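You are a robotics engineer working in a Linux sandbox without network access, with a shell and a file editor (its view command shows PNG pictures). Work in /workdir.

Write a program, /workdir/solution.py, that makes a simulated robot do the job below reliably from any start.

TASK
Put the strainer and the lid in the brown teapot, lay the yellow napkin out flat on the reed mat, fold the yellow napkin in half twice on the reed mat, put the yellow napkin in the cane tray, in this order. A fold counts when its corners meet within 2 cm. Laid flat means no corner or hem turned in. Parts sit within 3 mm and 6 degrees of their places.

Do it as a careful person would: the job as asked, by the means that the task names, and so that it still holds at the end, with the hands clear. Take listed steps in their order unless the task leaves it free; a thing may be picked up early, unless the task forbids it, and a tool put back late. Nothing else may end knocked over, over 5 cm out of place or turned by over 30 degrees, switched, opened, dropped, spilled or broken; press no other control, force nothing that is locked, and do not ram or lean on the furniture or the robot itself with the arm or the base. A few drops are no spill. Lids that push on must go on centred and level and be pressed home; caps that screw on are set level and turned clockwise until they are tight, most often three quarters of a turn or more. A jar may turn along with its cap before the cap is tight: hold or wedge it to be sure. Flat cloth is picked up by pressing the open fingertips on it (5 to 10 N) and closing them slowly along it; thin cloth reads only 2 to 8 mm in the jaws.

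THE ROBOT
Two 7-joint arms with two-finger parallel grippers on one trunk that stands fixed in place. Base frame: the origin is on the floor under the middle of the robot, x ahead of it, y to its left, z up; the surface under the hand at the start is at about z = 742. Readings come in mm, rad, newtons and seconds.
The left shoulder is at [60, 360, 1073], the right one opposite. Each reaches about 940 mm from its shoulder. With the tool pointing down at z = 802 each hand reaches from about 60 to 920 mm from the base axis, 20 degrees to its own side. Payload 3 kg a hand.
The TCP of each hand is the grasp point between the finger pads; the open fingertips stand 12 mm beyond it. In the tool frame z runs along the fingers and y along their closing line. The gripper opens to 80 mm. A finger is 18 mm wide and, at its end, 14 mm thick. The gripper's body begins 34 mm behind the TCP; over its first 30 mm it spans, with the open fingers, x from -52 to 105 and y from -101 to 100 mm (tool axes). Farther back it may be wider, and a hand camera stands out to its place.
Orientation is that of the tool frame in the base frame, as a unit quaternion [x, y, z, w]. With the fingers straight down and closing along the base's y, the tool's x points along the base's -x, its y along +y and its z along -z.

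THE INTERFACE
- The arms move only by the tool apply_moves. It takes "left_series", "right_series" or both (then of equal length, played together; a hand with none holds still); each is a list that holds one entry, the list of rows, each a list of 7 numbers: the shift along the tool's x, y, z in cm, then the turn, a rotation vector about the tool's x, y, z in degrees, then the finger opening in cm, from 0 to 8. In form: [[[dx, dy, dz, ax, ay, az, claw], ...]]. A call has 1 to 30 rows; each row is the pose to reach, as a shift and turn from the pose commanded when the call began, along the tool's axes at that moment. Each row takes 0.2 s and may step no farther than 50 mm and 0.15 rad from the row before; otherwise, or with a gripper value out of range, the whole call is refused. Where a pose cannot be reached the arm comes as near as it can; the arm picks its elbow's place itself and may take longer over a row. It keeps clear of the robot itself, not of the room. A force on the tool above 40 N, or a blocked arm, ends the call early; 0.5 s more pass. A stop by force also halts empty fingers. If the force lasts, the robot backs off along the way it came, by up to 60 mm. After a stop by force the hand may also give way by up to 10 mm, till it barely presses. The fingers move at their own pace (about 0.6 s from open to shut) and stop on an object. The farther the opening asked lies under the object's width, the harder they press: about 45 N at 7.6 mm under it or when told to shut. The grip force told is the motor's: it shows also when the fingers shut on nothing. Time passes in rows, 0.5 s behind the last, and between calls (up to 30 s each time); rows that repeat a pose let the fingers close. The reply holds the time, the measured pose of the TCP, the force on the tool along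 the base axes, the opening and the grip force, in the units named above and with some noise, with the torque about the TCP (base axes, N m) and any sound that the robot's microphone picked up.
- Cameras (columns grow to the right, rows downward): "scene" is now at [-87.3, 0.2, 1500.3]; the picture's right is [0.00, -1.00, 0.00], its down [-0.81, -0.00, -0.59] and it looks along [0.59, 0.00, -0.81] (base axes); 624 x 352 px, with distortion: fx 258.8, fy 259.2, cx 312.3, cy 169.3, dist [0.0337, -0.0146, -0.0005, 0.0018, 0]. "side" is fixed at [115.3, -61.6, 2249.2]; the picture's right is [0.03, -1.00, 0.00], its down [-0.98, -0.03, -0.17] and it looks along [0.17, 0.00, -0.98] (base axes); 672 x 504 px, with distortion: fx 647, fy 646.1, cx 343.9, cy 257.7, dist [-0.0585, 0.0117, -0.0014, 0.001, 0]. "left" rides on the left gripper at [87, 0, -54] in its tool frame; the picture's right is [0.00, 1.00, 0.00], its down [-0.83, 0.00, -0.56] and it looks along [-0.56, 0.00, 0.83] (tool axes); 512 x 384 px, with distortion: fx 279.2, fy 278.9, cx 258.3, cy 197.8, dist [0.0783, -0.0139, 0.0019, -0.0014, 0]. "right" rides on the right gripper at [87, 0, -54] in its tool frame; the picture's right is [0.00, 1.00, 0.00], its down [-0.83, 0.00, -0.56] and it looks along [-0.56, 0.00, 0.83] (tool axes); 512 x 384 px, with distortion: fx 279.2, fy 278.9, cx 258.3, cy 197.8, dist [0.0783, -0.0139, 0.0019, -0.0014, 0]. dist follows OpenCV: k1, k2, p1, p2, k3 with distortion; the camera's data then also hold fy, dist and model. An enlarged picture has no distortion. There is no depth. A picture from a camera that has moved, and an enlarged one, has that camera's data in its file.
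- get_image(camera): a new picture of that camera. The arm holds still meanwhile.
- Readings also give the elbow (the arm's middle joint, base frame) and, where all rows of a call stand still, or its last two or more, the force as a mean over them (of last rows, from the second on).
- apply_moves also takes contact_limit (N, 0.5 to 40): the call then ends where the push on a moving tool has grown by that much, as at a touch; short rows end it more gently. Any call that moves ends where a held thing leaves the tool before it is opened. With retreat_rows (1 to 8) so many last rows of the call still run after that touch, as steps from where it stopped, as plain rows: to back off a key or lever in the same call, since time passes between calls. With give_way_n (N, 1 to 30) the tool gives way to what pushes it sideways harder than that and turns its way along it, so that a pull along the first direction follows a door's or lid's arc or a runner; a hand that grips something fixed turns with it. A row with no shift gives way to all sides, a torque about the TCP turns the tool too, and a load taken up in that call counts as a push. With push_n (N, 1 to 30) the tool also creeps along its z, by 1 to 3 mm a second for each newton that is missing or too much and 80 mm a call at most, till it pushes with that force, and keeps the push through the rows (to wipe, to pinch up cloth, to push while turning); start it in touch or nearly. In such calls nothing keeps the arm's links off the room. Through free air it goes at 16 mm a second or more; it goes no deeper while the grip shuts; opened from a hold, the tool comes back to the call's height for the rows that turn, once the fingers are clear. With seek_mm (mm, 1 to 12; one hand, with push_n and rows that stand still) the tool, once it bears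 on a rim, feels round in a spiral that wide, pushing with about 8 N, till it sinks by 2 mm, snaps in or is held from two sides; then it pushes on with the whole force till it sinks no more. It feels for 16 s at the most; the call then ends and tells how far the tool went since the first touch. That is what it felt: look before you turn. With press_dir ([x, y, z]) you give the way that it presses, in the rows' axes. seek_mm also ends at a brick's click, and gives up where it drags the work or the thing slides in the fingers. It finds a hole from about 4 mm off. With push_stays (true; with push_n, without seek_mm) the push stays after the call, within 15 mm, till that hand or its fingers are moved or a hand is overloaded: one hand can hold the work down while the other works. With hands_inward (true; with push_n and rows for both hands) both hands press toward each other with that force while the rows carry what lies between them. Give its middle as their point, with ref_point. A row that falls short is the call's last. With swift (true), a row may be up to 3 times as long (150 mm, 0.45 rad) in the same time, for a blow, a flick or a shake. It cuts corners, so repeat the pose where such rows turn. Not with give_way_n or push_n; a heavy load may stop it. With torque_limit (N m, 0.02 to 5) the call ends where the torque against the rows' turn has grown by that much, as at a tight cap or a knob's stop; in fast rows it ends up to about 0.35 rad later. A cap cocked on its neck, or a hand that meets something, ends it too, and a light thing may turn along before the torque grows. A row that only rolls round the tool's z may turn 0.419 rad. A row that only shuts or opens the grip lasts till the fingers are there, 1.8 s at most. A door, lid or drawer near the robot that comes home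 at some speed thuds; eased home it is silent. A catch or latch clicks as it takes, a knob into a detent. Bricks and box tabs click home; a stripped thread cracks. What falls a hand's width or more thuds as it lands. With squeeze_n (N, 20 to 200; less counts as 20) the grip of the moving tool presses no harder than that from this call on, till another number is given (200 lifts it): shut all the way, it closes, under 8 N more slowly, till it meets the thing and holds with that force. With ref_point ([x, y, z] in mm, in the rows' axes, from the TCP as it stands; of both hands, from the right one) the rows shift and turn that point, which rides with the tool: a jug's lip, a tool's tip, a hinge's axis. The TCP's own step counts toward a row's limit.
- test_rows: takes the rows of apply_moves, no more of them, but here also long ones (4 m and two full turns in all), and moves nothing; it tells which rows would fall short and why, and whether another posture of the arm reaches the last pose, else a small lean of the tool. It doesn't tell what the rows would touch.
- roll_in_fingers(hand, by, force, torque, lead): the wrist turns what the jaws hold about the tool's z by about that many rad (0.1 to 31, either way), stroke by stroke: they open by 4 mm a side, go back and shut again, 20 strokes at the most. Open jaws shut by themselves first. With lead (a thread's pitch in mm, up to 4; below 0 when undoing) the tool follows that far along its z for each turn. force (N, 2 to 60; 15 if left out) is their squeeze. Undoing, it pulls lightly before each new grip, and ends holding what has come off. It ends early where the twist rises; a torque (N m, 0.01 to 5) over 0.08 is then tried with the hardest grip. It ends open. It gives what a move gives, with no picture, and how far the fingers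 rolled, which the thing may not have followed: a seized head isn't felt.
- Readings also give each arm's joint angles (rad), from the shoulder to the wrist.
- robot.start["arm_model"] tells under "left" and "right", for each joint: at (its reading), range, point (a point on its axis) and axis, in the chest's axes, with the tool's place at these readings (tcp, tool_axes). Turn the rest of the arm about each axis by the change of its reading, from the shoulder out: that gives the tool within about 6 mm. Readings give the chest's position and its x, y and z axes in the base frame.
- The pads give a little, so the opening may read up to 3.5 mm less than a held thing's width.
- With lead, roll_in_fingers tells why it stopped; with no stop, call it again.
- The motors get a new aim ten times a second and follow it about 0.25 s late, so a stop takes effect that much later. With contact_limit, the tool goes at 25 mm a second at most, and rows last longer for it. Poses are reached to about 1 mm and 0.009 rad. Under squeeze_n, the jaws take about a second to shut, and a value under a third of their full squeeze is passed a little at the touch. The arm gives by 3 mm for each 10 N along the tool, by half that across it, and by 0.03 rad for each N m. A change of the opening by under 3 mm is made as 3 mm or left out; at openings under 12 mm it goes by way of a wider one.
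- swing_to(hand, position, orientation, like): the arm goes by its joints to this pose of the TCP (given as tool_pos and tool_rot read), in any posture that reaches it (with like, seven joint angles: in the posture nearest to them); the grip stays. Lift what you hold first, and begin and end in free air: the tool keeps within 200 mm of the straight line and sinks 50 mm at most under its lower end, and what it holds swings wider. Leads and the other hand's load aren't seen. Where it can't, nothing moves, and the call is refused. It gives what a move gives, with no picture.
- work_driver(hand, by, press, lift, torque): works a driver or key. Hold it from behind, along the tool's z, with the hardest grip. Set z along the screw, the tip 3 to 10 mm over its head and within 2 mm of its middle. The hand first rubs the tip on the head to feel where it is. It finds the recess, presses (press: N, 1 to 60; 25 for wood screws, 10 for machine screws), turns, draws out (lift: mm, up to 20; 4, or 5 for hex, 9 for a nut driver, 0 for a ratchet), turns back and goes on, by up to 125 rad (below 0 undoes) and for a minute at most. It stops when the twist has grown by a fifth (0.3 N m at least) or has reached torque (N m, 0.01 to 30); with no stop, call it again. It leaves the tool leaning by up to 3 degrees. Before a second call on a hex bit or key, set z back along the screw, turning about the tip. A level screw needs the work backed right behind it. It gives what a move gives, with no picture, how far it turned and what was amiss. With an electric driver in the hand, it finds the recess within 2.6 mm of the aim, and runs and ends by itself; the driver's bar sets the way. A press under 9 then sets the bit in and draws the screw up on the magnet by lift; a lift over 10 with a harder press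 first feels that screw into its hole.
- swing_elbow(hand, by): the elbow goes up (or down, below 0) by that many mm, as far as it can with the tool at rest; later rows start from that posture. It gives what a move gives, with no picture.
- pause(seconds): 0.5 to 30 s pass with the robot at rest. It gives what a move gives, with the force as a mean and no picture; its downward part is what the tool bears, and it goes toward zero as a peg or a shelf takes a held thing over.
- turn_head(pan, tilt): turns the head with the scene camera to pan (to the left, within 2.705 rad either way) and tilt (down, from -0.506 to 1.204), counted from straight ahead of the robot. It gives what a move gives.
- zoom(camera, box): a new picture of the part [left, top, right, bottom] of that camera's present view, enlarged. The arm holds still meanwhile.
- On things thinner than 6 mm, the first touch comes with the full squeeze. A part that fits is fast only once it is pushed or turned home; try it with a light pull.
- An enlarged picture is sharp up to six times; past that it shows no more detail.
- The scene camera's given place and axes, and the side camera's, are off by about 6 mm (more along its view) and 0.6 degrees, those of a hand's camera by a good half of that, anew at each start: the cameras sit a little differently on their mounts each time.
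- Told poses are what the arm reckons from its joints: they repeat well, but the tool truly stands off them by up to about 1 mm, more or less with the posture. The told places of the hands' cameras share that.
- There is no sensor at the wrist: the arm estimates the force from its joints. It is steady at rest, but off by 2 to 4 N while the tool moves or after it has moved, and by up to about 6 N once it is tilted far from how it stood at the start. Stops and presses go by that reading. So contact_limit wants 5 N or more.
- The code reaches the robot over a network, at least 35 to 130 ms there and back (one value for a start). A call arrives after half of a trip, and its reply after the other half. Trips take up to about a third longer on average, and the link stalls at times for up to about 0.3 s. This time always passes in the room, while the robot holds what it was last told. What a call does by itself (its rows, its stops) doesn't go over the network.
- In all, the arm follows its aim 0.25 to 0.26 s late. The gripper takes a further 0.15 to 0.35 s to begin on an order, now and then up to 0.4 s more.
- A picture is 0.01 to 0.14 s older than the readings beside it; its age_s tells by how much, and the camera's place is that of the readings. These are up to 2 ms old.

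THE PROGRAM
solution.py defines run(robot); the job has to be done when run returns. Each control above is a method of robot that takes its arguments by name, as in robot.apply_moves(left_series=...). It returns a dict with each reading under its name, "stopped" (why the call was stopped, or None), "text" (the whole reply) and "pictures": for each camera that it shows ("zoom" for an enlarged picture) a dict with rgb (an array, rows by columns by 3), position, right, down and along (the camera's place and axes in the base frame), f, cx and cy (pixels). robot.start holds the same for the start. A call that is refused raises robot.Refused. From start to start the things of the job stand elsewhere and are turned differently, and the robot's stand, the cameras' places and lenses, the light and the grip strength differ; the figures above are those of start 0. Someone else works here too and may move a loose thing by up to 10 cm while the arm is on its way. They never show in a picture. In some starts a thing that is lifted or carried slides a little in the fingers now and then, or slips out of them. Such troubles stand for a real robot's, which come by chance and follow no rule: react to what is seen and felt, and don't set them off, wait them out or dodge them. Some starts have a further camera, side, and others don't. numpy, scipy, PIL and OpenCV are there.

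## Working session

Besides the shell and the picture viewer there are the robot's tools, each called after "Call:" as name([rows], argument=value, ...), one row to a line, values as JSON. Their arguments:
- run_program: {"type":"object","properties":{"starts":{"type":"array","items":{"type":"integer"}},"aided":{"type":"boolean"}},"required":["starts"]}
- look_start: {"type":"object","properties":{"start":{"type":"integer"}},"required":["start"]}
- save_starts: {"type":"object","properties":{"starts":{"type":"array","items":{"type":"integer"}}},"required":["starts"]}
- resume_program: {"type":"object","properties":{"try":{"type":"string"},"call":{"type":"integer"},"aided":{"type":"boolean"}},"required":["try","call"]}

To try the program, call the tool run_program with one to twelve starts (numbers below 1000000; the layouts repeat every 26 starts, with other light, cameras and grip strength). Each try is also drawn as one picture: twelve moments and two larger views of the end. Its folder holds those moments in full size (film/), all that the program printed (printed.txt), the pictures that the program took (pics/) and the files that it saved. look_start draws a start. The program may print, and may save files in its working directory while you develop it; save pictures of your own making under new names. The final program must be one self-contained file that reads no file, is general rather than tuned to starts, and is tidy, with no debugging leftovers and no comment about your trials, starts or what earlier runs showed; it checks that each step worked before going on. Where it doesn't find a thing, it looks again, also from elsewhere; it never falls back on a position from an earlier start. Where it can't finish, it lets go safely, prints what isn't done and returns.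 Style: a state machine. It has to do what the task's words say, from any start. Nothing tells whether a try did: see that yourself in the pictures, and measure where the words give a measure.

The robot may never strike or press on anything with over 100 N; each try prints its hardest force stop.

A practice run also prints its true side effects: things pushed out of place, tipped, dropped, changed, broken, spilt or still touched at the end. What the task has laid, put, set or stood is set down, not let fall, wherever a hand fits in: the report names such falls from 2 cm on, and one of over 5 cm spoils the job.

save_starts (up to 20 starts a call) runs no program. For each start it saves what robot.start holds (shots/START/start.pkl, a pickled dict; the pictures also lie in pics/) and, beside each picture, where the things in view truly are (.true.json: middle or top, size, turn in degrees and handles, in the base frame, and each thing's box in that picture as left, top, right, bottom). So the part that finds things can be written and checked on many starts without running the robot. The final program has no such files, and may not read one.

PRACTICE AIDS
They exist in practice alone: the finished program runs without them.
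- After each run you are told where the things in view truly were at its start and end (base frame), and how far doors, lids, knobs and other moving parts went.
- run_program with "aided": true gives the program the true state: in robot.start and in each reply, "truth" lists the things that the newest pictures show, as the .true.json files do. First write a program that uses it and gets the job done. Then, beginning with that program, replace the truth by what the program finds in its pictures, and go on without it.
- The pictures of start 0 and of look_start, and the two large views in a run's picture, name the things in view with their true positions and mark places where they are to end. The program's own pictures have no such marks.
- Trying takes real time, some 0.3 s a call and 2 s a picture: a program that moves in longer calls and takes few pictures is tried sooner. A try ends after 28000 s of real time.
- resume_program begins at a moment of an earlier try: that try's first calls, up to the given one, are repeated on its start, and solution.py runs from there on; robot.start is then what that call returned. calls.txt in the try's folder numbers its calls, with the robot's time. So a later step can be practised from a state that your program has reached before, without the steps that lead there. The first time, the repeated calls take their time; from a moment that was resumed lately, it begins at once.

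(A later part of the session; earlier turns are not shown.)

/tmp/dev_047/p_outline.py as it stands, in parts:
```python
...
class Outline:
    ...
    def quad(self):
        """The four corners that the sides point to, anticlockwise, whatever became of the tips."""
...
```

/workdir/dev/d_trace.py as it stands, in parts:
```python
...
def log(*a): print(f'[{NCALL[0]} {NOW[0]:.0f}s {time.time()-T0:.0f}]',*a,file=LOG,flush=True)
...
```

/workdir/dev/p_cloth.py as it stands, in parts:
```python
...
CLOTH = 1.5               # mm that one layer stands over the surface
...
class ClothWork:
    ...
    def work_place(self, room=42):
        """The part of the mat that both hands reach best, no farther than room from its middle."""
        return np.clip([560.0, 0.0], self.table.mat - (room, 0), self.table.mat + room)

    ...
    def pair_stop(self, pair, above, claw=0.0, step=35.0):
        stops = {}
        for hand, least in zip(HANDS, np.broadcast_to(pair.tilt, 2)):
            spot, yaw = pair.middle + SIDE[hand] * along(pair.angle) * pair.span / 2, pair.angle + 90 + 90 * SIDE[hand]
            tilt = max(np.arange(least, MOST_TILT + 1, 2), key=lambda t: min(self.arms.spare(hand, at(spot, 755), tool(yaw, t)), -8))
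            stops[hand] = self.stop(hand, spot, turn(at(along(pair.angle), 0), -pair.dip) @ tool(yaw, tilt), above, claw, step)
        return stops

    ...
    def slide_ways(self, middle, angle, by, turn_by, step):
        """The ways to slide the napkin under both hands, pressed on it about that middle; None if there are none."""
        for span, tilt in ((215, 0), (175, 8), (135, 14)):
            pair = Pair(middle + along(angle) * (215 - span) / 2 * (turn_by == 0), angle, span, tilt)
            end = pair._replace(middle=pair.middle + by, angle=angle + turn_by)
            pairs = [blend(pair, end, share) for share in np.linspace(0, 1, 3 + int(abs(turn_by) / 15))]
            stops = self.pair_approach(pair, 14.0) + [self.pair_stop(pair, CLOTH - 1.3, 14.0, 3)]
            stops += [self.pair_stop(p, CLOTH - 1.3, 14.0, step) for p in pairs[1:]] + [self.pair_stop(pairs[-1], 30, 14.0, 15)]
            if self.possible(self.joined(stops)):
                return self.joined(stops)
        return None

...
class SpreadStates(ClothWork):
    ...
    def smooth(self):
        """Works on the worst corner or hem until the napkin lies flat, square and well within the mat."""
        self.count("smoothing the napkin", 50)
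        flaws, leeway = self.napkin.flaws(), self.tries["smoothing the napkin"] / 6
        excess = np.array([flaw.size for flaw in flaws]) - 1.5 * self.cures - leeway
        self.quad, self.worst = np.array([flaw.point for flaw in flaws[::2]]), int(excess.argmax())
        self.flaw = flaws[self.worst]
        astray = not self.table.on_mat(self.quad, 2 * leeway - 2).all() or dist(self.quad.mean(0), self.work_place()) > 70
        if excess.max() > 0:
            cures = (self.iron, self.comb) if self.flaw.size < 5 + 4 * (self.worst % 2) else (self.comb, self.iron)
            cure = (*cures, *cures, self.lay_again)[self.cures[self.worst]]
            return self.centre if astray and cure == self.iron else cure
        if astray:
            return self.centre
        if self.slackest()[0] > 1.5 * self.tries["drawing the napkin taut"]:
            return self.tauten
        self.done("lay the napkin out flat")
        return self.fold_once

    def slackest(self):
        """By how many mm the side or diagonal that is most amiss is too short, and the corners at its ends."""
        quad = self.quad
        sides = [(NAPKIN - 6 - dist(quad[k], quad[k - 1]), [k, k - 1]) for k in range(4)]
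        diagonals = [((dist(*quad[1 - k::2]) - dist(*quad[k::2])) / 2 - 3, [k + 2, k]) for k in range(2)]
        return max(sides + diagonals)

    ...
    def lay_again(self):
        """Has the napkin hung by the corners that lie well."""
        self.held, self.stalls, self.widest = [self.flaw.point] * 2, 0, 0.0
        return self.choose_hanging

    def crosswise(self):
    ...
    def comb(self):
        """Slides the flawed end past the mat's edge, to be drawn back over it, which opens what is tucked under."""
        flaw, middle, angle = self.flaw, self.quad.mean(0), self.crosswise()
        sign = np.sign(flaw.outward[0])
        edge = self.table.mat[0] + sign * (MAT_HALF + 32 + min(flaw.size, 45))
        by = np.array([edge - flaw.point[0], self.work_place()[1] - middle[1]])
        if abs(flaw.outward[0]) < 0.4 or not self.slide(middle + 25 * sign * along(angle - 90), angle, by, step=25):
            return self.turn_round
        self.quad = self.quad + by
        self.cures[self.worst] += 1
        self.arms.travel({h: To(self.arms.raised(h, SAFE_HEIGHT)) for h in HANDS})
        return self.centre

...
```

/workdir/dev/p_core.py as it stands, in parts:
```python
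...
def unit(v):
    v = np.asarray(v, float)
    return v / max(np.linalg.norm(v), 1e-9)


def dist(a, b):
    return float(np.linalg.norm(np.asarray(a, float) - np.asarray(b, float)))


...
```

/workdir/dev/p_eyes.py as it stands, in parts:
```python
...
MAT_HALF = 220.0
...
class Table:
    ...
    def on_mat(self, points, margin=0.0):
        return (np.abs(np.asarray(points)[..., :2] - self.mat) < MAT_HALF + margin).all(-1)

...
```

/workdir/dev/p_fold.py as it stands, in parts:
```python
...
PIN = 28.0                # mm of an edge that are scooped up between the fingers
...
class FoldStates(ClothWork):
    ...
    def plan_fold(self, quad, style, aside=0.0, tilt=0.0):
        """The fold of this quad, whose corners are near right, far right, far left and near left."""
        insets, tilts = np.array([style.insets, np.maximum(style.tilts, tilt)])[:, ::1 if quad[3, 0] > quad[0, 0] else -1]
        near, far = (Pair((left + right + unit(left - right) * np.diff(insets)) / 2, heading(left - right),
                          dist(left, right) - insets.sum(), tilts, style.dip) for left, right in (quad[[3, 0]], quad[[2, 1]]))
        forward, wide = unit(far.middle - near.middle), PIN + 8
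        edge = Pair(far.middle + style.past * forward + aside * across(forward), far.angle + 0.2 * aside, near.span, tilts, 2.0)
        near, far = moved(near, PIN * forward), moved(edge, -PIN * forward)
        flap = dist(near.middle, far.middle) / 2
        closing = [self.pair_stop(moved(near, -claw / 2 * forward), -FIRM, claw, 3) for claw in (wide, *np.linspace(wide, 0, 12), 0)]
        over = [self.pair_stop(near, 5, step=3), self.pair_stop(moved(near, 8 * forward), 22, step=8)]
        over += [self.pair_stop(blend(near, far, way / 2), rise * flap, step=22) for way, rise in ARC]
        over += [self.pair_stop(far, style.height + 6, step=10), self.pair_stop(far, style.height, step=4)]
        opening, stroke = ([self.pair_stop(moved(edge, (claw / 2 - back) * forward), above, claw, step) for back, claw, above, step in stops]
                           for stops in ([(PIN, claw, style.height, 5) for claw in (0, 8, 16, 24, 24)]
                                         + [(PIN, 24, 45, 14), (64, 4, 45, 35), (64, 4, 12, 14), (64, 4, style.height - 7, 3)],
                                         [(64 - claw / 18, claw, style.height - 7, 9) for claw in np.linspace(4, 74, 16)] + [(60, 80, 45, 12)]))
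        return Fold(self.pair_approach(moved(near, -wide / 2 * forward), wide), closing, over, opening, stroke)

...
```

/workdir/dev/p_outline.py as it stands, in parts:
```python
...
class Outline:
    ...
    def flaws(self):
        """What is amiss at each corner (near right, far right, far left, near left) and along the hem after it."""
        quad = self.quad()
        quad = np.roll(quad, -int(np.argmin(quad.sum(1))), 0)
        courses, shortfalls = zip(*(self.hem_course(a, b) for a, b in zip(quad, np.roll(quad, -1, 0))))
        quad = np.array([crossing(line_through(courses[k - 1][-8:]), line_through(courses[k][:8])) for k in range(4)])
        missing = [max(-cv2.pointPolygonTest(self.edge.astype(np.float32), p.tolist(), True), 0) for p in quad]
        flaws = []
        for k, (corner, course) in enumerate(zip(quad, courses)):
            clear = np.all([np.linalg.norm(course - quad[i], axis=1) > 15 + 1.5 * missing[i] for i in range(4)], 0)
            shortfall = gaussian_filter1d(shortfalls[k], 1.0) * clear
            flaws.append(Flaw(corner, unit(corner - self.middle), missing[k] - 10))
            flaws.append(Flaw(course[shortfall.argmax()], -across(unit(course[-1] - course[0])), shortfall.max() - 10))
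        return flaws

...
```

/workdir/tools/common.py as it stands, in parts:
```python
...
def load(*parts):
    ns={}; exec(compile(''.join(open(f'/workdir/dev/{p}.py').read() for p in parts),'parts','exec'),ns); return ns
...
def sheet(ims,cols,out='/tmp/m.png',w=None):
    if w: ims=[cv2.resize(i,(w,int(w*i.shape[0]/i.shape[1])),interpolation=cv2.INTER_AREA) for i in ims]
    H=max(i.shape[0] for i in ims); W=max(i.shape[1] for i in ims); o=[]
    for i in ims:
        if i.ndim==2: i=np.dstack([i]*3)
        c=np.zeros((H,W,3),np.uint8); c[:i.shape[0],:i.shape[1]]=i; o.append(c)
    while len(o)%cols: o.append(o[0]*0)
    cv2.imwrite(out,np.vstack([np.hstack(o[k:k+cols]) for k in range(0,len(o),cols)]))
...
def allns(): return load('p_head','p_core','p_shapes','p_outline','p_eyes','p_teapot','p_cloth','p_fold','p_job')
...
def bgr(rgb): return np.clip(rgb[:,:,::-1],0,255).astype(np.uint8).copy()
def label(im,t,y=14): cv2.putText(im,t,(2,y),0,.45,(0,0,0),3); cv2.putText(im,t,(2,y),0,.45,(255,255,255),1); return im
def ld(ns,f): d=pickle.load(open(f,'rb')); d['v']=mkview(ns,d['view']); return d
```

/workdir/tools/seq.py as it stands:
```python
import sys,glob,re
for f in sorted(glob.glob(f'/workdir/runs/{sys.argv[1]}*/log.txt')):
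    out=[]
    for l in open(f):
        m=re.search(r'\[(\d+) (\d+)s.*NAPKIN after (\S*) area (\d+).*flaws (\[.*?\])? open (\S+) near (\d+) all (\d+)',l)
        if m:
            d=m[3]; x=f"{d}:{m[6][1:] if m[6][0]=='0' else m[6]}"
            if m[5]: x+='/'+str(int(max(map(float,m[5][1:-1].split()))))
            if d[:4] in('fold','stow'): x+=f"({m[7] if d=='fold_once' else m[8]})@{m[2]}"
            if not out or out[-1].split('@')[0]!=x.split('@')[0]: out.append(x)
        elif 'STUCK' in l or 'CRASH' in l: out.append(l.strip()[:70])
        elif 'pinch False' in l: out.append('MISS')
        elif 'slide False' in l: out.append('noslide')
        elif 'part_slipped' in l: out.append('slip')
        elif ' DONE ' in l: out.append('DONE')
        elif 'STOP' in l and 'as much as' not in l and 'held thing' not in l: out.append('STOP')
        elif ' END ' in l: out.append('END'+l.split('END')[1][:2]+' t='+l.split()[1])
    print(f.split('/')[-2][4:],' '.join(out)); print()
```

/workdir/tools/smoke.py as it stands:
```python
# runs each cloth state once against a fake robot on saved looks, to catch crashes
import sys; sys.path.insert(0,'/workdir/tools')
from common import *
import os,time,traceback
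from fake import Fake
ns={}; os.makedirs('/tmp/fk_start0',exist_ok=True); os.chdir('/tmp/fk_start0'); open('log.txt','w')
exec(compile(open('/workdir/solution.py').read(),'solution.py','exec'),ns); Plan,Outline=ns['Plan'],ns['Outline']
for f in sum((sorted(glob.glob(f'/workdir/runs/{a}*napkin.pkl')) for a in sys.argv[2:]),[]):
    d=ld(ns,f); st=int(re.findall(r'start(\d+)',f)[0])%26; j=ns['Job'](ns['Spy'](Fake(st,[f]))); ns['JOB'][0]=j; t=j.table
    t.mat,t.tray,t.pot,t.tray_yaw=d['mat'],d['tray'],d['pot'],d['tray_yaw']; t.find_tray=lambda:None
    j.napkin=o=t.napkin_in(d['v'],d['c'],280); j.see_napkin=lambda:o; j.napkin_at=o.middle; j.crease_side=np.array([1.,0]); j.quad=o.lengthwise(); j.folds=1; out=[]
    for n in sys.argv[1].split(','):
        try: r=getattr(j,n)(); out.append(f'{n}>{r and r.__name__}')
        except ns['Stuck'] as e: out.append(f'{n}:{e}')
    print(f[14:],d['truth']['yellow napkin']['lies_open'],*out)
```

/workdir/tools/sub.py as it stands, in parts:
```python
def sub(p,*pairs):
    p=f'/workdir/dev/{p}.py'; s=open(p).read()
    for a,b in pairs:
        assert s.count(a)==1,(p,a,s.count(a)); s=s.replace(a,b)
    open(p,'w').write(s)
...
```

```bash
cd /workdir; cat tools/common.py | head -40; cat dev/p_shapes.py | sed -n 1,75p; ls runs/034_start94/*.pkl | tr '\n' ' '; python3 - <<'EOF'
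import sys; sys.path.insert(0,'/workdir/tools')
import pickle,glob,numpy as np,cv2
ims=[]
for f in sorted(glob.glob('/workdir/runs/034_start94/v00[23]*find_part*.pkl')):
    d=pickle.load(open(f,'rb')); ims.append(np.clip(d['view']['rgb'].astype(np.float32),0,255).astype(np.uint8)[:,:,::-1]); print(f[-30:],d['truth']['teapot strainer'])
ims=ims[:6]
cv2.imwrite('/tmp/m.png',np.vstack([np.hstack(ims[:3]),np.hstack(ims[3:6])]))
EOF
```

```text
import sys, glob, pickle, numpy as np, cv2, re
def load(*parts):
    ns={}; exec(compile(''.join(open(f'/workdir/dev/{p}.py').read() for p in parts),'parts','exec'),ns); return ns
def mkview(ns,d):
    v=ns['View'].__new__(ns['View']); v.__dict__.update(d); v.rgb=v.rgb.astype(np.float32); return v
def sheet(ims,cols,out='/tmp/m.png',w=None):
    if w: ims=[cv2.resize(i,(w,int(w*i.shape[0]/i.shape[1])),interpolation=cv2.INTER_AREA) for i in ims]
    H=max(i.shape[0] for i in ims); W=max(i.shape[1] for i in ims); o=[]
    for i in ims:
        if i.ndim==2: i=np.dstack([i]*3)
        c=np.zeros((H,W,3),np.uint8); c[:i.shape[0],:i.shape[1]]=i; o.append(c)
    while len(o)%cols: o.append(o[0]*0)
    cv2.imwrite(out,np.vstack([np.hstack(o[k:k+cols]) for k in range(0,len(o),cols)]))
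np.set_printoptions(precision=2, suppress=True, linewidth=200)
def allns(): return load('p_head','p_core','p_shapes','p_outline','p_eyes','p_teapot','p_cloth','p_fold','p_job')
def C(T,n): t=T[n]; return np.array(t.get('centre') or t['top'],float)
def bgr(rgb): return np.clip(rgb[:,:,::-1],0,255).astype(np.uint8).copy()
def label(im,t,y=14): cv2.putText(im,t,(2,y),0,.45,(0,0,0),3); cv2.putText(im,t,(2,y),0,.45,(255,255,255),1); return im
def ld(ns,f): d=pickle.load(open(f,'rb')); d['v']=mkview(ns,d['view']); return d


# ---------------------------------------------------------------- seeing rigid things

# A level edge: points about its middle, their outward normals, and a shade that rises across it.
Shape = namedtuple("Shape", "points normals shade")


def blueness(rgb):
    return (rgb[..., 2] - rgb[..., 0]) / (rgb.mean() + 10)


def brightness(rgb):
    return np.sqrt(rgb.mean(-1) / (rgb.mean() + 10))


def darkness(rgb):
    return -3 * brightness(rgb)


def not_brown(rgb):
    light = np.log(rgb + 8)
    return 2 * (light[..., 1] - light[..., 0])


def circle(radius, shade):
    normals = along(np.arange(0, 360, 4.0)).T
    return Shape(radius * normals, normals, shade)


def rectangle(size, shade):
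    normals = along(np.repeat([0, 90, 180, 270], 40)).T
    slide = np.tile(np.linspace(-0.85, 0.85, 40), 4)[:, None] * normals[:, ::-1]
    return Shape((normals + slide) * size / 2, normals, shade)


def turned(shape, yaw):
    rotation = turn(UP, yaw)[:2, :2]
    return Shape(shape.points @ rotation.T, shape.normals @ rotation.T, shape.shade)


def match(plan, shape):
    """For each place in the plan, the share of the shape's edge that is seen when it is put there."""
    slope = np.array(np.gradient(cv2.GaussianBlur(shape.shade(plan.rgb), (0, 0), 1.0)))
    slope *= cv2.erode(plan.seen.astype(np.uint8), np.ones((5, 5))) / (np.linalg.norm(slope, axis=0) + 0.04)
    cells = np.round(shape.points / plan.scale).astype(int)
    half = np.abs(cells).max()
    kernels = np.zeros((2, 2 * half + 1, 2 * half + 1), np.float32)
    for kernel, part in zip(kernels, shape.normals.T):
        np.add.at(kernel, tuple((cells + half).T), part / len(cells))
    return sum(cv2.filter2D(s, -1, k, borderType=cv2.BORDER_CONSTANT) for s, k in zip(slope, kernels))


def best_place(plan, score):
    return plan.points(np.unravel_index(score.argmax(), score.shape)[::-1]), float(score.max())


def edge_pixels(view, shape, middle, reach):
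    """Where the shade rises most within reach of each point of the shape: the pixels and whose they are."""
    steps = np.linspace(-reach, reach, 41)
    probes = middle[:2] + shape.points[:, None] + steps[:, None] * shape.normals[:, None]
    uv = view.pixels(np.dstack([probes, np.full(probes.shape[:2], middle[2])])).astype(np.float32)
    rise = gaussian_filter1d(cv2.remap(shape.shade(view.rgb), uv[..., 0], uv[..., 1], cv2.INTER_LINEAR), 2.0, order=1)
    rise *= ((uv > 1) & (uv < view.size - 2)).all((1, 2))[:, None]
    top = rise.max(1)
    index = np.flatnonzero((top > 0.3 * np.percentile(top, 85)) & (top > 0) & (np.abs(rise.argmax(1) - 20) < 18))
    weight = np.maximum(rise[index] - 0.7 * top[index, None], 0) * (np.abs(np.arange(41) - rise[index].argmax(1)[:, None]) < 7)
    return (uv[index] * weight[..., None]).sum(1) / weight.sum(1)[:, None], index


def edge_misses(view, pixels, shape, index, middle):
    return ((view.on_plane(pixels, middle[2]) - middle[:2] - shape.points[index]) * shape.normals[index]).sum(1)


def fit_circle(view, shape, middle, give):
runs/034_start94/memo0011_find_part.pkl runs/034_start94/memo0022_find_part.pkl runs/034_start94/v0001_survey_scene.pkl runs/034_start94/v0003_survey_right.pkl runs/034_start94/v0005_survey_right.pkl runs/034_start94/v0007_survey_left.pkl runs/034_start94/v0009_survey_left.pkl runs/034_start94/v0011_survey_right.pkl runs/034_start94/v0013_find_part_left.pkl runs/034_start94/v0016_pick_part_left.pkl runs/034_start94/v0019_pick_part_left.pkl runs/034_start94/v0024_find_part_left.pkl runs/034_start94/v0026_find_part_left.pkl runs/034_start94/v0028_find_part_right.pkl runs/034_start94/v0030_find_part_right.pkl runs/034_start94/v0032_find_part_left.pkl runs/034_start94/v0034_find_part_left.pkl runs/034_start94/v0036_find_part_right.pkl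 art94/v0024_find_part_left.pkl {'name': 'teapot strainer', 'centre': [536.0, 183.0, 768.0], 'size': [59.0, 59.0, 57.0], 'yaw': -46.0, 'tilt': 180, 'foot_top_z': [740.0, 797.0]}
art94/v0026_find_part_left.pkl {'name': 'teapot strainer', 'centre': [536.0, 183.0, 768.0], 'size': [59.0, 59.0, 57.0], 'yaw': -46.0, 'tilt': 180, 'foot_top_z': [740.0, 797.0]}
rt94/v0028_find_part_right.pkl {'name': 'teapot strainer', 'centre': [536.0, 183.0, 768.0], 'size': [59.0, 59.0, 57.0], 'yaw': -46.0, 'tilt': 180, 'foot_top_z': [740.0, 797.0]}
rt94/v0030_find_part_right.pkl {'name': 'teapot strainer', 'centre': [536.0, 183.0, 768.0], 'size': [59.0, 59.0, 57.0], 'yaw': -46.0, 'tilt': 180, 'foot_top_z': [740.0, 797.0]}
art94/v0032_find_part_left.pkl {'name': 'teapot strainer', 'centre': [536.0, 183.0, 768.0], 'size': [59.0, 59.0, 57.0], 'yaw': -46.0, 'tilt': 180, 'foot_top_z': [740.0, 797.0]}
art94/v0034_find_part_left.pkl {'name': 'teapot strainer', 'centre': [536.0, 183.0, 768.0], 'size': [59.0, 59.0, 57.0], 'yaw': -46.0, 'tilt': 180, 'foot_top_z': [740.0, 797.0]}
rt94/v0036_find_part_right.pkl {'name': 'teapot strainer', 'centre': [536.0, 183.0, 768.0], 'size': [59.0, 59.0, 57.0], 'yaw': -46.0, 'tilt': 180, 'foot_top_z': [740.0, 797.0]}
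```

View /tmp/m.png

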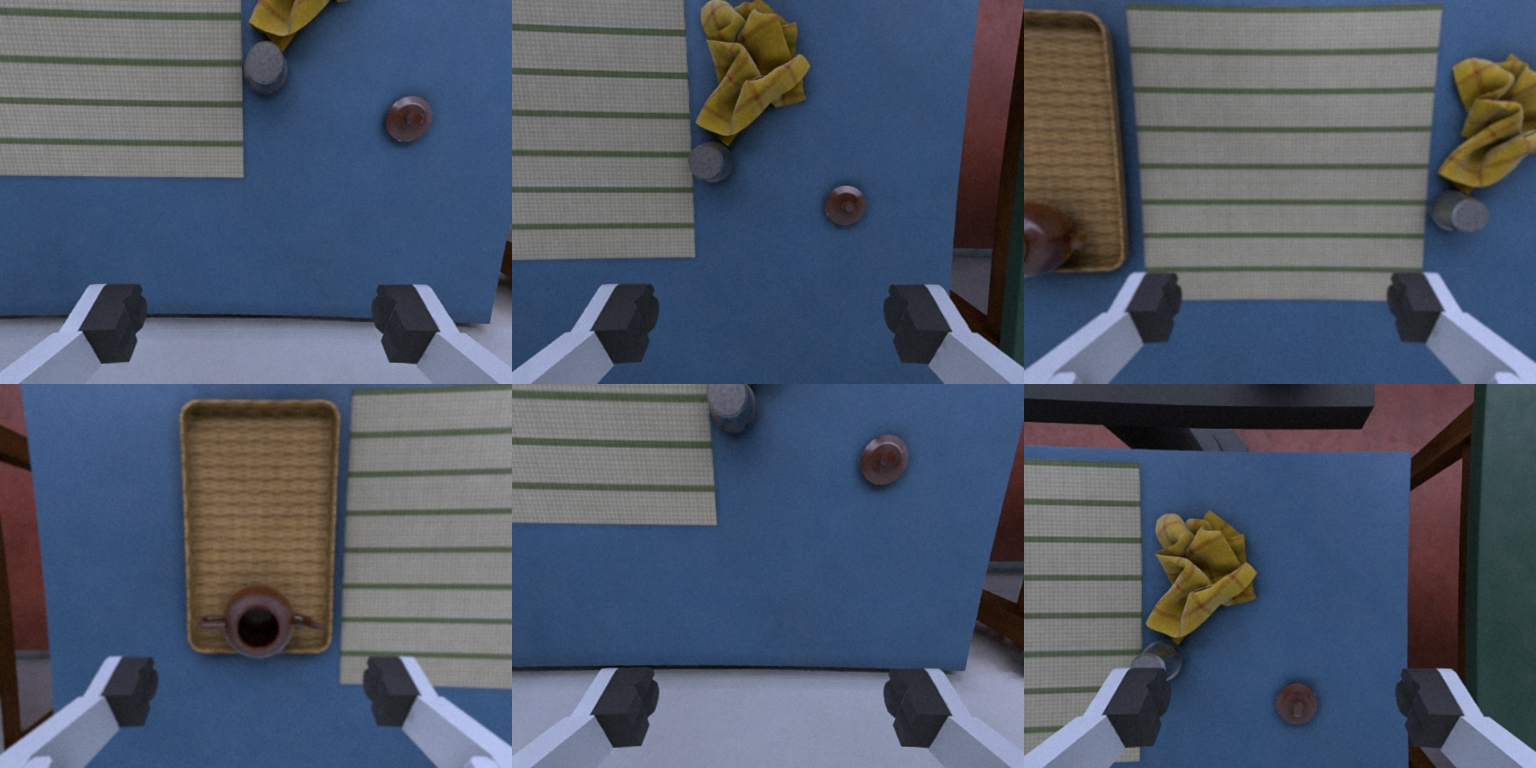

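```bash
cd /workdir; python3 - <<'EOF'
import glob,re
n=0;tot=0
for f in sorted(glob.glob('runs/*/log.txt')):
    L=open(f).read().split('\n')
    if any('seat_part' in l or 'pick_part' in l for l in L): tot+=1
    for i,l in enumerate(L):
        if 'STATE part_slipped' in l:
            prev=[x for x in L[:i] if 'STATE' in x][-1].split('STATE')[1][:18]
            stop=[x for x in L[max(i-3,0):i] if 'STOP' in x]
            nxt=next((x for x in L[i+1:] if ' see ' in x or 'STUCK' in x or 'check_seat' in x),'')
            print(f[5:-8],prev,re.sub(r'.*(row \d+).*(\[.*\])',r'\1 \2',stop[-1]) if stop else '-', re.findall(r"\('(?:rainer|ot lid)', (\[.*?\], \d+)",l),'=>',nxt[nxt.find(']')+1:][:110])
print(tot)
EOF
grep -h -A3 -B3 "left the tool" runs/034_start94/calls.txt | head
```

```text
017_start0  set_part_on_mat row 7 [52.9, 80.0] ['[587.0, 1.0, 770.0], 0', '[694.0, 322.0, 756.0], 0'] =>     see [588.4  -0.  742. ] [('rainer', [587.0, 1.0, 770.0], 0)]
017_start15  seat_part row 4 [79.7, 43.0] ['[602.0, -52.0, 770.0], 0', '[786.0, 396.0, 756.0], 0'] =>     see [600.8 -51.8 742. ] [('rainer', [602.0, -52.0, 770.0], 0)]
017_start15  seat_part - ['[718.0, -322.0, 844.0], 0', '[786.0, 396.0, 756.0], 0'] =>  STATE check_seat ('rainer', [718.0, -322.0, 808.0], 0) ('ot lid', [786.0, 396.0, 756.0], 0) ('teapot', [720.0
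017_start5  set_part_on_mat row 9 [49.9, 80.0] ['[639.0, 93.0, 770.0], 0', '[672.0, 449.0, 756.0], 0'] =>     see [638.1  92.  742. ] [('rainer', [639.0, 93.0, 770.0], 0)]
017_start5  seat_part row 4 [80.0, 0.0] ['[620.0, -273.0, 808.0], 0', '[605.0, -67.0, 758.0], 0'] =>     see [604.1 -67.6 742. ] [('ot lid', [605.0, -67.0, 758.0], 0)]
017_start7  set_part_on_mat row 6 [40.3, 80.0] ['[631.0, 101.0, 770.0], 0', '[681.0, 424.0, 756.0], 0'] =>     see [630.1  99.8 742. ] [('rainer', [631.0, 101.0, 770.0], 0)]
018_start0  set_part_on_mat row 5 [0.0, 80.0] ['[571.0, -372.0, 808.0], 0', '[644.0, 174.0, 758.0], 135'] =>     see None [('ot lid', [644.0, 174.0, 758.0], 136)]
020_start32  seat_part row 4 [79.9, 0.0] ['[656.0, -414.0, 780.0], 165', '[745.0, 355.0, 756.0], 0'] =>  STUCK the strainer was not found standing on the table
020_start38  seat_part row 5 [79.8, 0.0] ['[670.0, -272.0, 808.0], 0', '[609.0, -38.0, 758.0], 0'] =>     see [608.7 -37.3 742. ] [('ot lid', [609.0, -38.0, 758.0], 0)]
020_start38  seat_part row 6 [79.8, 0.0] ['[670.0, -272.0, 808.0], 0', '[617.0, -70.0, 758.0], 0'] =>     see [617.1 -69.3 742. ] [('ot lid', [617.0, -70.0, 758.0], 0)]
028_start63  set_part_on_mat row 2 [50.0, 79.9] ['[727.0, 140.0, 768.0], 0', '[897.0, 165.0, 756.0], 0'] =>     see [725.8 141.8 740. ] [('rainer', [727.0, 140.0, 768.0], 0)]
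028_start67  seat_part row 2 [80.0, 9.9] ['[719.0, -322.0, 808.0], 0', '[584.0, -29.0, 758.0], 0'] =>     see [583.9 -28.3 742. ] [('ot lid', [584.0, -29.0, 758.0], 0)]
028_start77  seat_part row 5 [79.6, 35.5] ['[631.0, -180.0, 770.0], 0', '[895.0, 57.0, 756.0], 0'] =>     see [ 630.8 -178.8  742. ] [('rainer', [631.0, -180.0, 770.0], 0)]
028_start77  seat_part row 6 [79.6, 0.0] ['[656.0, -245.0, 773.0], 7', '[895.0, 57.0, 756.0], 0'] =>     see [ 653.  -246.9  742. ] [('rainer', [653.0, -248.0, 770.0], 0)]
034_start90  seat_part row 6 [79.8, 25.5] ['[626.0, -37.0, 770.0], 0', '[635.0, 519.0, 756.0], 0'] =>     see [626.1 -37.9 742. ] [('rainer', [626.0, -37.0, 770.0], 0)]
034_start90  set_part_on_mat row 4 [0.0, 80.0] ['[670.0, -272.0, 808.0], 0', '[631.0, 447.0, 756.0], 0'] =>     see [631.3 448.2 740. ] [('ot lid', [631.0, 447.0, 756.0], 0)]
034_start94  set_part_on_mat row 2 [48.5, 79.9] ['[658.0, 170.0, 770.0], 5', '[601.0, 382.0, 756.0], 0'] =>  STUCK the strainer was not found standing on the table
60
```

```bash
cd /workdir; python3 tools/seq.py 034 | cut -c1-520; cat tools/tagged.py; cat dev/x_var.py
```

```text
start101 :.22 drag:.34 lay:.65 lay:.7 lay:.95/3 iron0:.96/4 comb0:.96/4 iron0:.97/-2 tauten:.97/-4 fold_once:.51(17)@333 turn_strip:.51 fold_again:.26(11)@382 stow:.26(17)@412 END 5 t=414s

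start103 :.25 drag:.3 lay:.43 lay:.52 lay:.63 lay:.88/45 turn_round:.9/21 noslide turn_round:.91/47 turn_round:.91/21 noslide turn_round:.91/47 turn_round:.92/22 noslide turn_round:.91/47 turn_round:.91/21 noslide turn_round:.91/48 turn_round:.92/21 noslide turn_round:.91/47 turn_round:.91/22 noslide turn_round:.91/20 comb0:.91/29 iron0:.93/39 END 2 t=487s

start78 :.21 drag:.45 lay:.78 lay:.95/7 comb0:.95/3 iron1:.95/0 tauten:.98/0 fold_once:.5(20)@294 turn_strip:.5 fold_again:.26(14)@340 STOP stow:.27(25)@369 END 5 t=372s

start80 :.23 drag:.37 MISS lay:.38 lay:.55 lay:.74 lay:.66 lay:.86/16 comb0:.92/25 comb6:.95/23 iron6:.88/39 comb6:.95/2 tauten:.98/0 fold_once:.5(27)@374 turn_strip:.51 fold_again:.26(27)@428 stow:.26(38)@457 END 5 t=460s

start81 :.23 drag:.32 lay:.63 lay:.93/-2 tauten:.94/-2 tauten:.96/-3 fold_once:.49(9)@242 turn_strip:.5 fold_again:.25(29)@290 stow:.26(42)@318 END 5 t=321s

start83 :.21 drag:.32 lay:.48 lay:.63 lay:.65 lay:.95/12 comb0:.97/-1 fold_once:.5(24)@300 turn_strip:.5 fold_again:.26(18)@346 stow:.27(38)@382 drag:.31 lay:.35 lay:.44 END 2 t=486s

start86 :.21 drag:.34 lay:.48 lay:.66 lay:.93/3 iron6:.96/-1 tauten:.99/-6 fold_once:.5(11)@291 turn_strip:.51 fold_again:.25(143)@345 stow:.25(125)@375 END 5 t=378s

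start90 slip slip :.2 drag:.31 lay:.49 lay:.87/41 comb3:.93/45 comb7:.94/12 turn_round:.95/14 comb7:.94/13 iron7:.95/5 comb7:.96/5 tauten:.96/5 fold_once:.48(34)@383 turn_strip:.49 fold_again:.25(149)@437 stow:.25(154)@475 END 5 t=477s

start91 :.21 drag:.44 lay:.8/12 lay:.97/-4 tauten:.99/-4 draw_near:.98/-4 fold_once:.49(23)@259 lay:.49 lay:.45 lay:.95/13 noslide turn_round:.85/49 turn_round:.86/44 comb3:.86/43 centre:.88/40 iron3:.88/39 noslide turn_round:.78 lay:.93/13 noslide turn_round:.87/12 END 2 t=496s

start93 :.23 drag:.33 lay:.4 lay:.52 lay:.96/1 iron2:.96/1 fold_once:.49(19)@284 turn_strip:.51 fold_again:.27(24)@338 stow:.27(39)@373 END 5 t=376s

start94 slip [36 53s 69] STUCK the strainer was not found standing on the table END 0 t=56s

start98 :.26 drag:.31 lay:.3 lay:.48 lay:.7 STOP lay:.81/12 comb2:.82/11 iron2:.82/3 iron0:.77 lay:.93/20 comb4:.95/2 tauten:.99/0 fold_once:.51(19)@384 turn_strip:.51 fold_again:.26(23)@433 stow:.26(23)@465 END 5 t=468s

import sys; sys.path.insert(0,'/workdir/tools')
from common import *
ns=allns()
# tagged.py cols width half RUNGLOB did1,did2 : plan views of the napkin after those steps, true corners marked
cols,w,half=map(int,sys.argv[1:4]); ims=[]
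for run in sys.argv[4].split(','):
  for r in sorted(glob.glob(f'/workdir/runs/{run}')):
    for f in sorted(glob.glob(r+'/v*napkin.pkl')):
        d=ld(ns,f)
        if d['did'] not in sys.argv[5].split(','): continue
        Cn=np.array(d['truth']['yellow napkin']['own_corners'],float)
        p=ns['Plan'](d['v'],d['c'],half,744,2*half/w); im=bgr(p.rgb*1.0)
        for k,c in enumerate(Cn):
            ray=c-d['v'].position; q=d['v'].position+ray*(744-d['v'].position[2])/ray[2]
            u=p.pixels(q).astype(int); cv2.circle(im,tuple(map(int,u)),2,[(0,0,255),(0,160,0),(255,0,0),(255,0,255)][k],-1)
        im=np.ascontiguousarray(im[::-1,::-1]); label(im,r.split('/')[-1][4:]+' '+d['did']+str([round(c[2]-742) for c in Cn])); ims.append(im)
sheet(ims,cols)
ARCS={0:ARC,1:((0.3,0.36),(0.65,0.68),(1.0,0.86),(1.35,0.62),(1.65,0.36),(1.88,0.15)),2:((0.3,0.45),(0.65,0.8),(1.0,1.0),(1.35,0.72),(1.65,0.42),(1.88,0.17))}
V={80:0,91:1,86:2,98:0,83:1,78:2,90:0,93:1,94:2,101:0,103:2,81:1}.get(START,0); ARC=ARCS[V]; log('VARIANT',V)
```

```bash
cd /workdir; python3 - <<'EOF'
import sys; sys.path.insert(0,'/workdir/tools')
from common import *
ns=allns(); ims=[]
for r,sel in (('034_start103',(5,6,7,-3,-2,-1)),('034_start91',(-10,-8,-7,-6,-4,-3))):
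    fs=sorted(glob.glob(f'/workdir/runs/{r}/v*napkin.pkl'))
    for k in sel:
        d=ld(ns,fs[k]); p=ns['Plan'](d['v'],d['c'],200,744,400/480); im=np.ascontiguousarray(bgr(p.rgb)[::-1,::-1]); label(im,r[4:]+' '+d['did']); ims.append(im)
sheet(ims,4)
EOF
```

```text
(no output)
```

View /tmp/m.png

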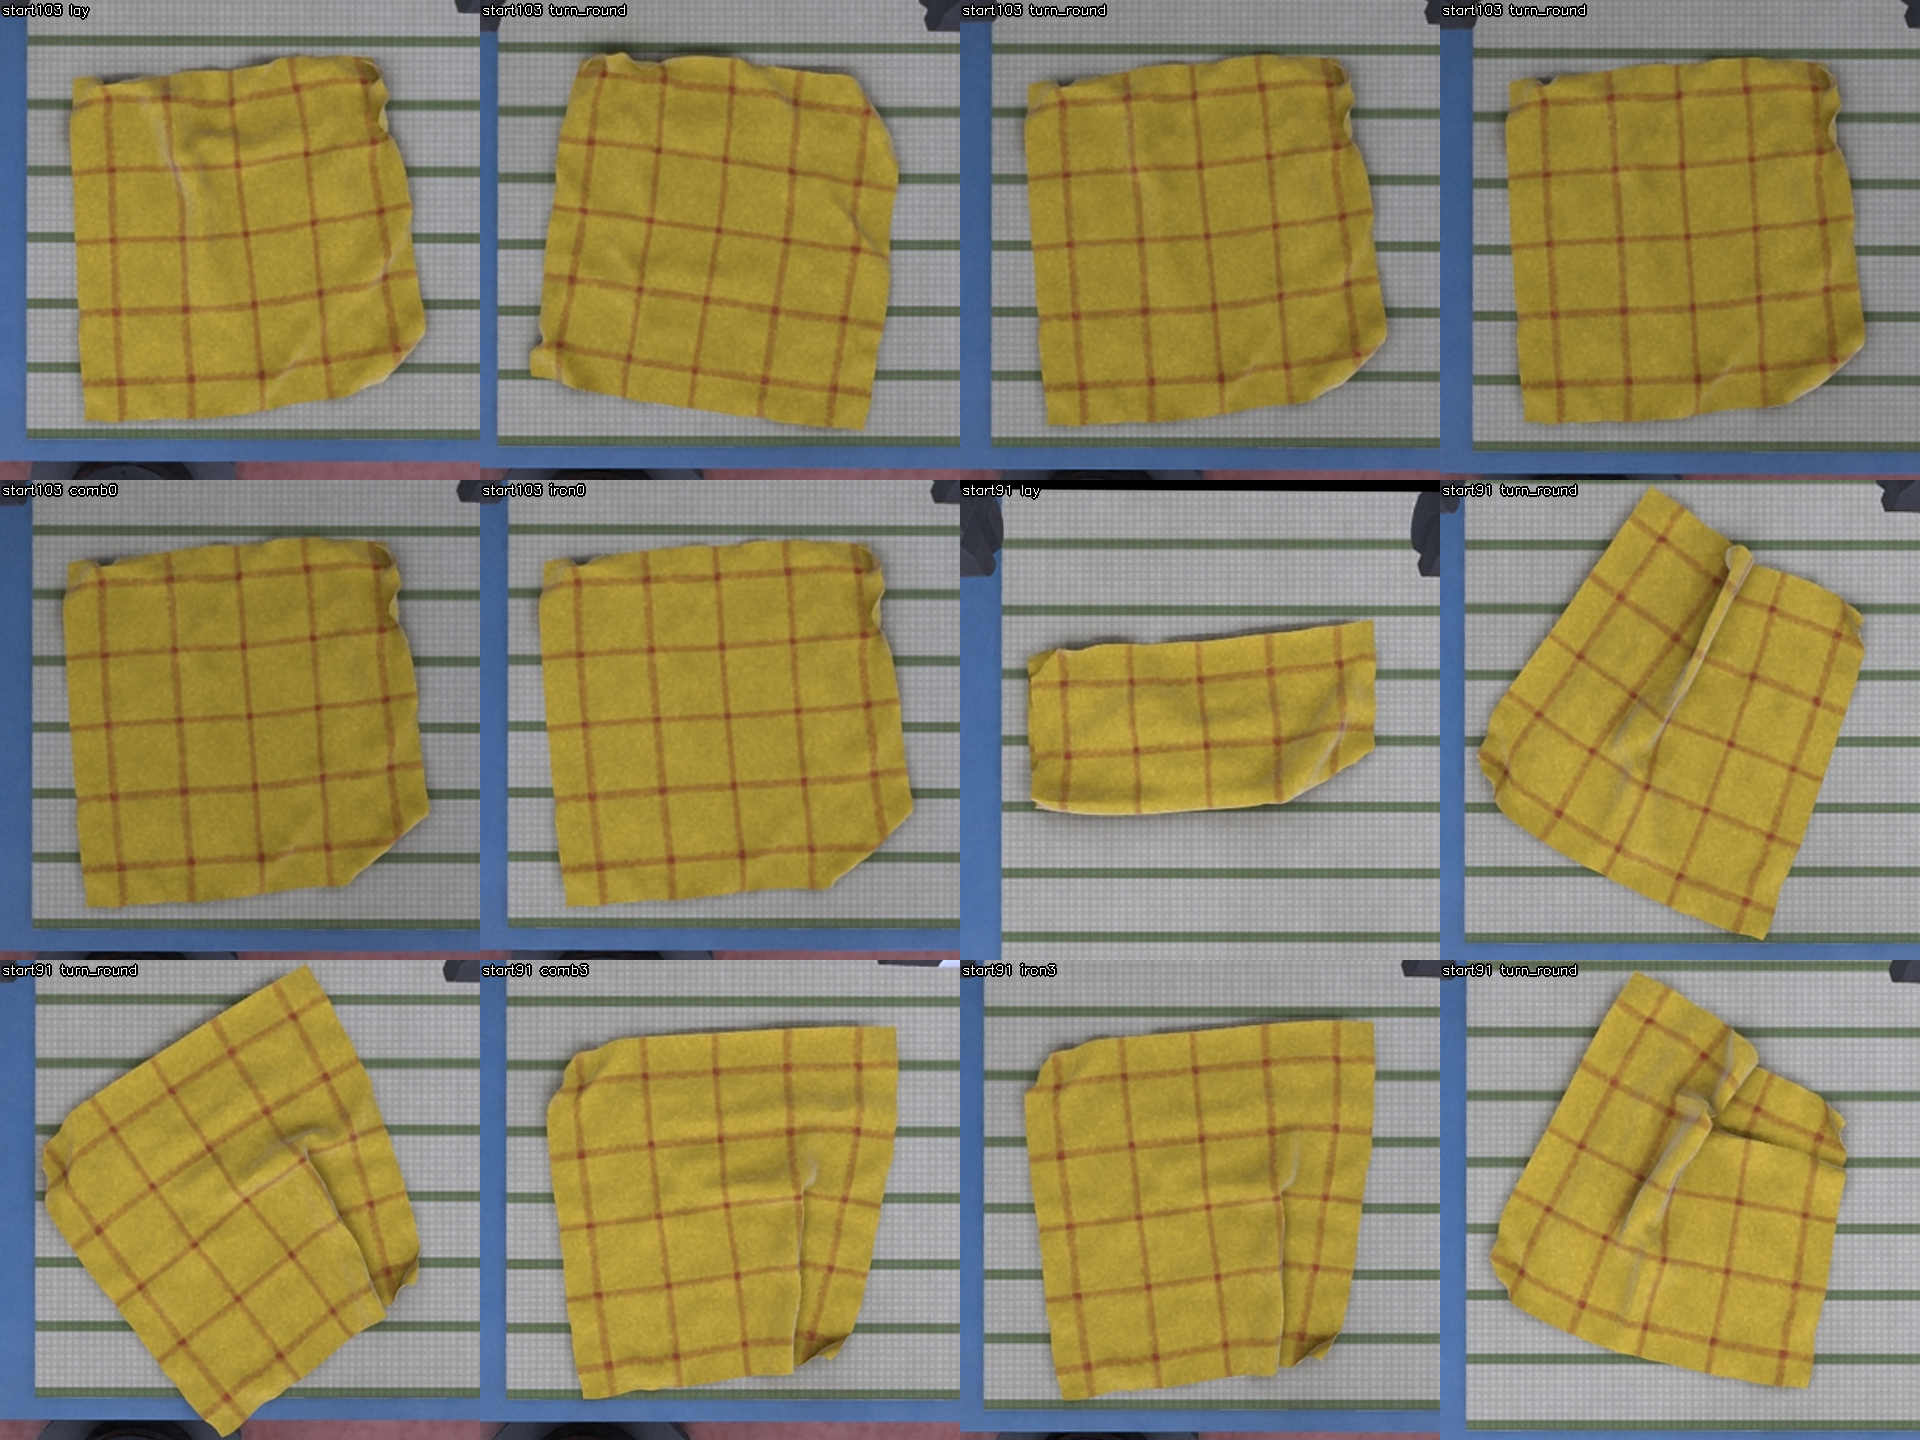

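```bash
cd /workdir/dev; cat > /tmp/e.py <<'EOF'
import sys; sys.path.insert(0,'/workdir/tools')
from sub import *
sub('p_outline',
('''            clear = np.all([np.linalg.norm(course - quad[i], axis=1) > 15 + 1.5 * missing[i] for i in range(4)], 0)
''','''            ends = k, (k + 1) % 4
            clear = np.all([(course - quad[i]) @ unit(quad[j] - quad[i]) > 15 + 1.5 * missing[i] for i, j in (ends, ends[::-1])], 0)
'''))
sub('p_cloth',
('(MAT_HALF + 32 + min(flaw.size, 45))','(MAT_HALF + 36 + 2 * np.clip(flaw.size, 0, 34))'),
('''        astray = not self.table.on_mat(self.quad, 2 * leeway - 2).all() or dist(self.quad.mean(0), self.work_place()) > 70
''','''        astray = not self.table.on_mat(self.quad, 2 * leeway - 2).all() or dist(self.quad.mean(0), self.work_place()) > 70
        slack = self.slackest()[0] - 1.5 * self.tries["drawing the napkin taut"]
        if self.tries["smoothing the napkin"] % 13 == 0 and max(excess.max(), slack) > 3:
            return self.lay_again
        if slack > 18 and not astray:
            return self.tauten if self.tries["drawing the napkin taut"] < 2 else self.lay_again
'''),
('''        if self.slackest()[0] > 1.5 * self.tries["drawing the napkin taut"]:''','''        if slack > 0:'''),
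('''        self.held, self.stalls, self.widest = [self.flaw.point] * 2, 0, 0.0
''','''        self.held, self.stalls, self.widest = [self.flaw.point] * 2, 0, 0.0
        del self.tries["drawing the napkin taut"]
'''),
('''self.pair_stop(pair, CLOTH - 1.3, 14.0, 3)]''','''self.pair_stop(pair, -0.4, 14.0, 3)]'''),
('''self.pair_stop(p, CLOTH - 1.3, 14.0, step)''','''self.pair_stop(p, -0.4, 14.0, step)'''))
sub('p_fold',
('''[(PIN, 24, 45, 14), (64, 4, 45, 35), (64, 4, 12, 14), (64, 4, style.height - 7, 3)]''','''[(PIN, 24, 45, 14), (62, 4, 45, 35), (62, 4, 12, 14), (62, 4, style.height - 7, 3)]'''),
('''[(64 - claw / 18, claw, style.height - 7, 9) for claw in np.linspace(4, 74, 16)] + [(60, 80, 45, 12)]''','''[(62, claw, style.height - 7, 9) for claw in np.linspace(4, 72, 14)] + [(62, 72, 45, 12)]'''))
EOF
python3 /tmp/e.py; cd ..; cat dev/x_again.py; tools/mk.sh 620 x_again.py; cat tools/flaws.py | head -20; python3 tools/smoke.py smooth,fold_once,fold_again,turn_strip,stow '034_start103/v02' '034_start91/v02' 2>&1 | cut -c1-200 | tail
```

```text
HOOK['again']=True
1696 ../solution.py
import sys; sys.path.insert(0,'/workdir/tools')
from corn2 import *
def drawf(f,w=320,half=185):
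    d=ld(ns,f); o=outline(d); T=d['truth']['yellow napkin']; pl=Plan(d['v'],o.middle,half,743,2*half/w); im=bgr(pl.rgb)
    P=lambda p:tuple(pl.pixels(p).astype(int).tolist())
    q=o.quad()
    for a,b in zip(q,np.roll(q,-1,0)):
        for p in o.hem_course(a,b)[0][::2]: cv2.circle(im,P(p),0,(255,0,0),1)
    for p in T['own_corners']: cv2.circle(im,P(p),3,(0,0,255) if p[2]<748 else (255,0,255),1)
    im=im[::-1,::-1].copy()
    for fl in o.flaws():
        x,y=P(fl.point-25*fl.outward)
        if fl.size>-2: cv2.putText(im,f'{fl.size:.0f}',(w-x-8,w-y+5),0,.55,(0,0,200) if fl.size>0 else (0,90,0),2)
    return label(im,f"{f[14:17]} {f.split('start')[1].split('_')[0]} {d['did']} {T['lies_open']}")
if __name__=='__main__':
    fs=[]; last=None
    for f in sorted(sum((glob.glob(f'/workdir/runs/{r}*/v*napkin.pkl') for r in sys.argv[1].split(',')),[])):
        d=pickle.load(open(f,'rb')); T=d['truth']['yellow napkin']
        if T['lies_open']>=0.88 and d['did'] not in('centre',last): fs.append(f)
        last=d['did']
034_start103/v0207_spread_napkin.pkl 0.91 smooth>comb fold_once>check_fold fold_again>check_fold turn_strip:the arms cannot reach to turn the napkin stow>check_stowed
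034_start103/v0213_spread_napkin.pkl 0.93 smooth>comb fold_once>check_fold fold_again>check_fold turn_strip>check_fold stow>check_stowed
034_start91/v0202_spread_napkin.pkl 0.86 smooth>comb fold_once>check_fold fold_again>check_fold turn_strip>check_fold stow>check_stowed
034_start91/v0210_spread_napkin.pkl 0.86 smooth>comb fold_once>check_fold fold_again>check_fold turn_strip>check_fold stow>check_stowed
034_start91/v0214_spread_napkin.pkl 0.88 smooth>tauten fold_once>check_fold fold_again>check_fold turn_strip:the arms cannot reach to turn the napkin stow>check_stowed
034_start91/v0218_spread_napkin.pkl 0.88 smooth>tauten fold_once>check_fold fold_again>check_fold turn_strip:the arms cannot reach to turn the napkin stow>check_stowed
034_start91/v0223_spread_napkin.pkl 0.78 smooth>tauten fold_once>draw_near fold_again>draw_near turn_strip>check_fold stow>check_stowed
034_start91/v0235_spread_napkin.pkl 0.93 smooth>comb fold_once>check_fold fold_again>check_fold turn_strip>check_fold stow>check_stowed
034_start91/v0241_spread_napkin.pkl 0.87 smooth>comb fold_once>check_fold fold_again>check_fold turn_strip>check_fold stow>check_stowed
```

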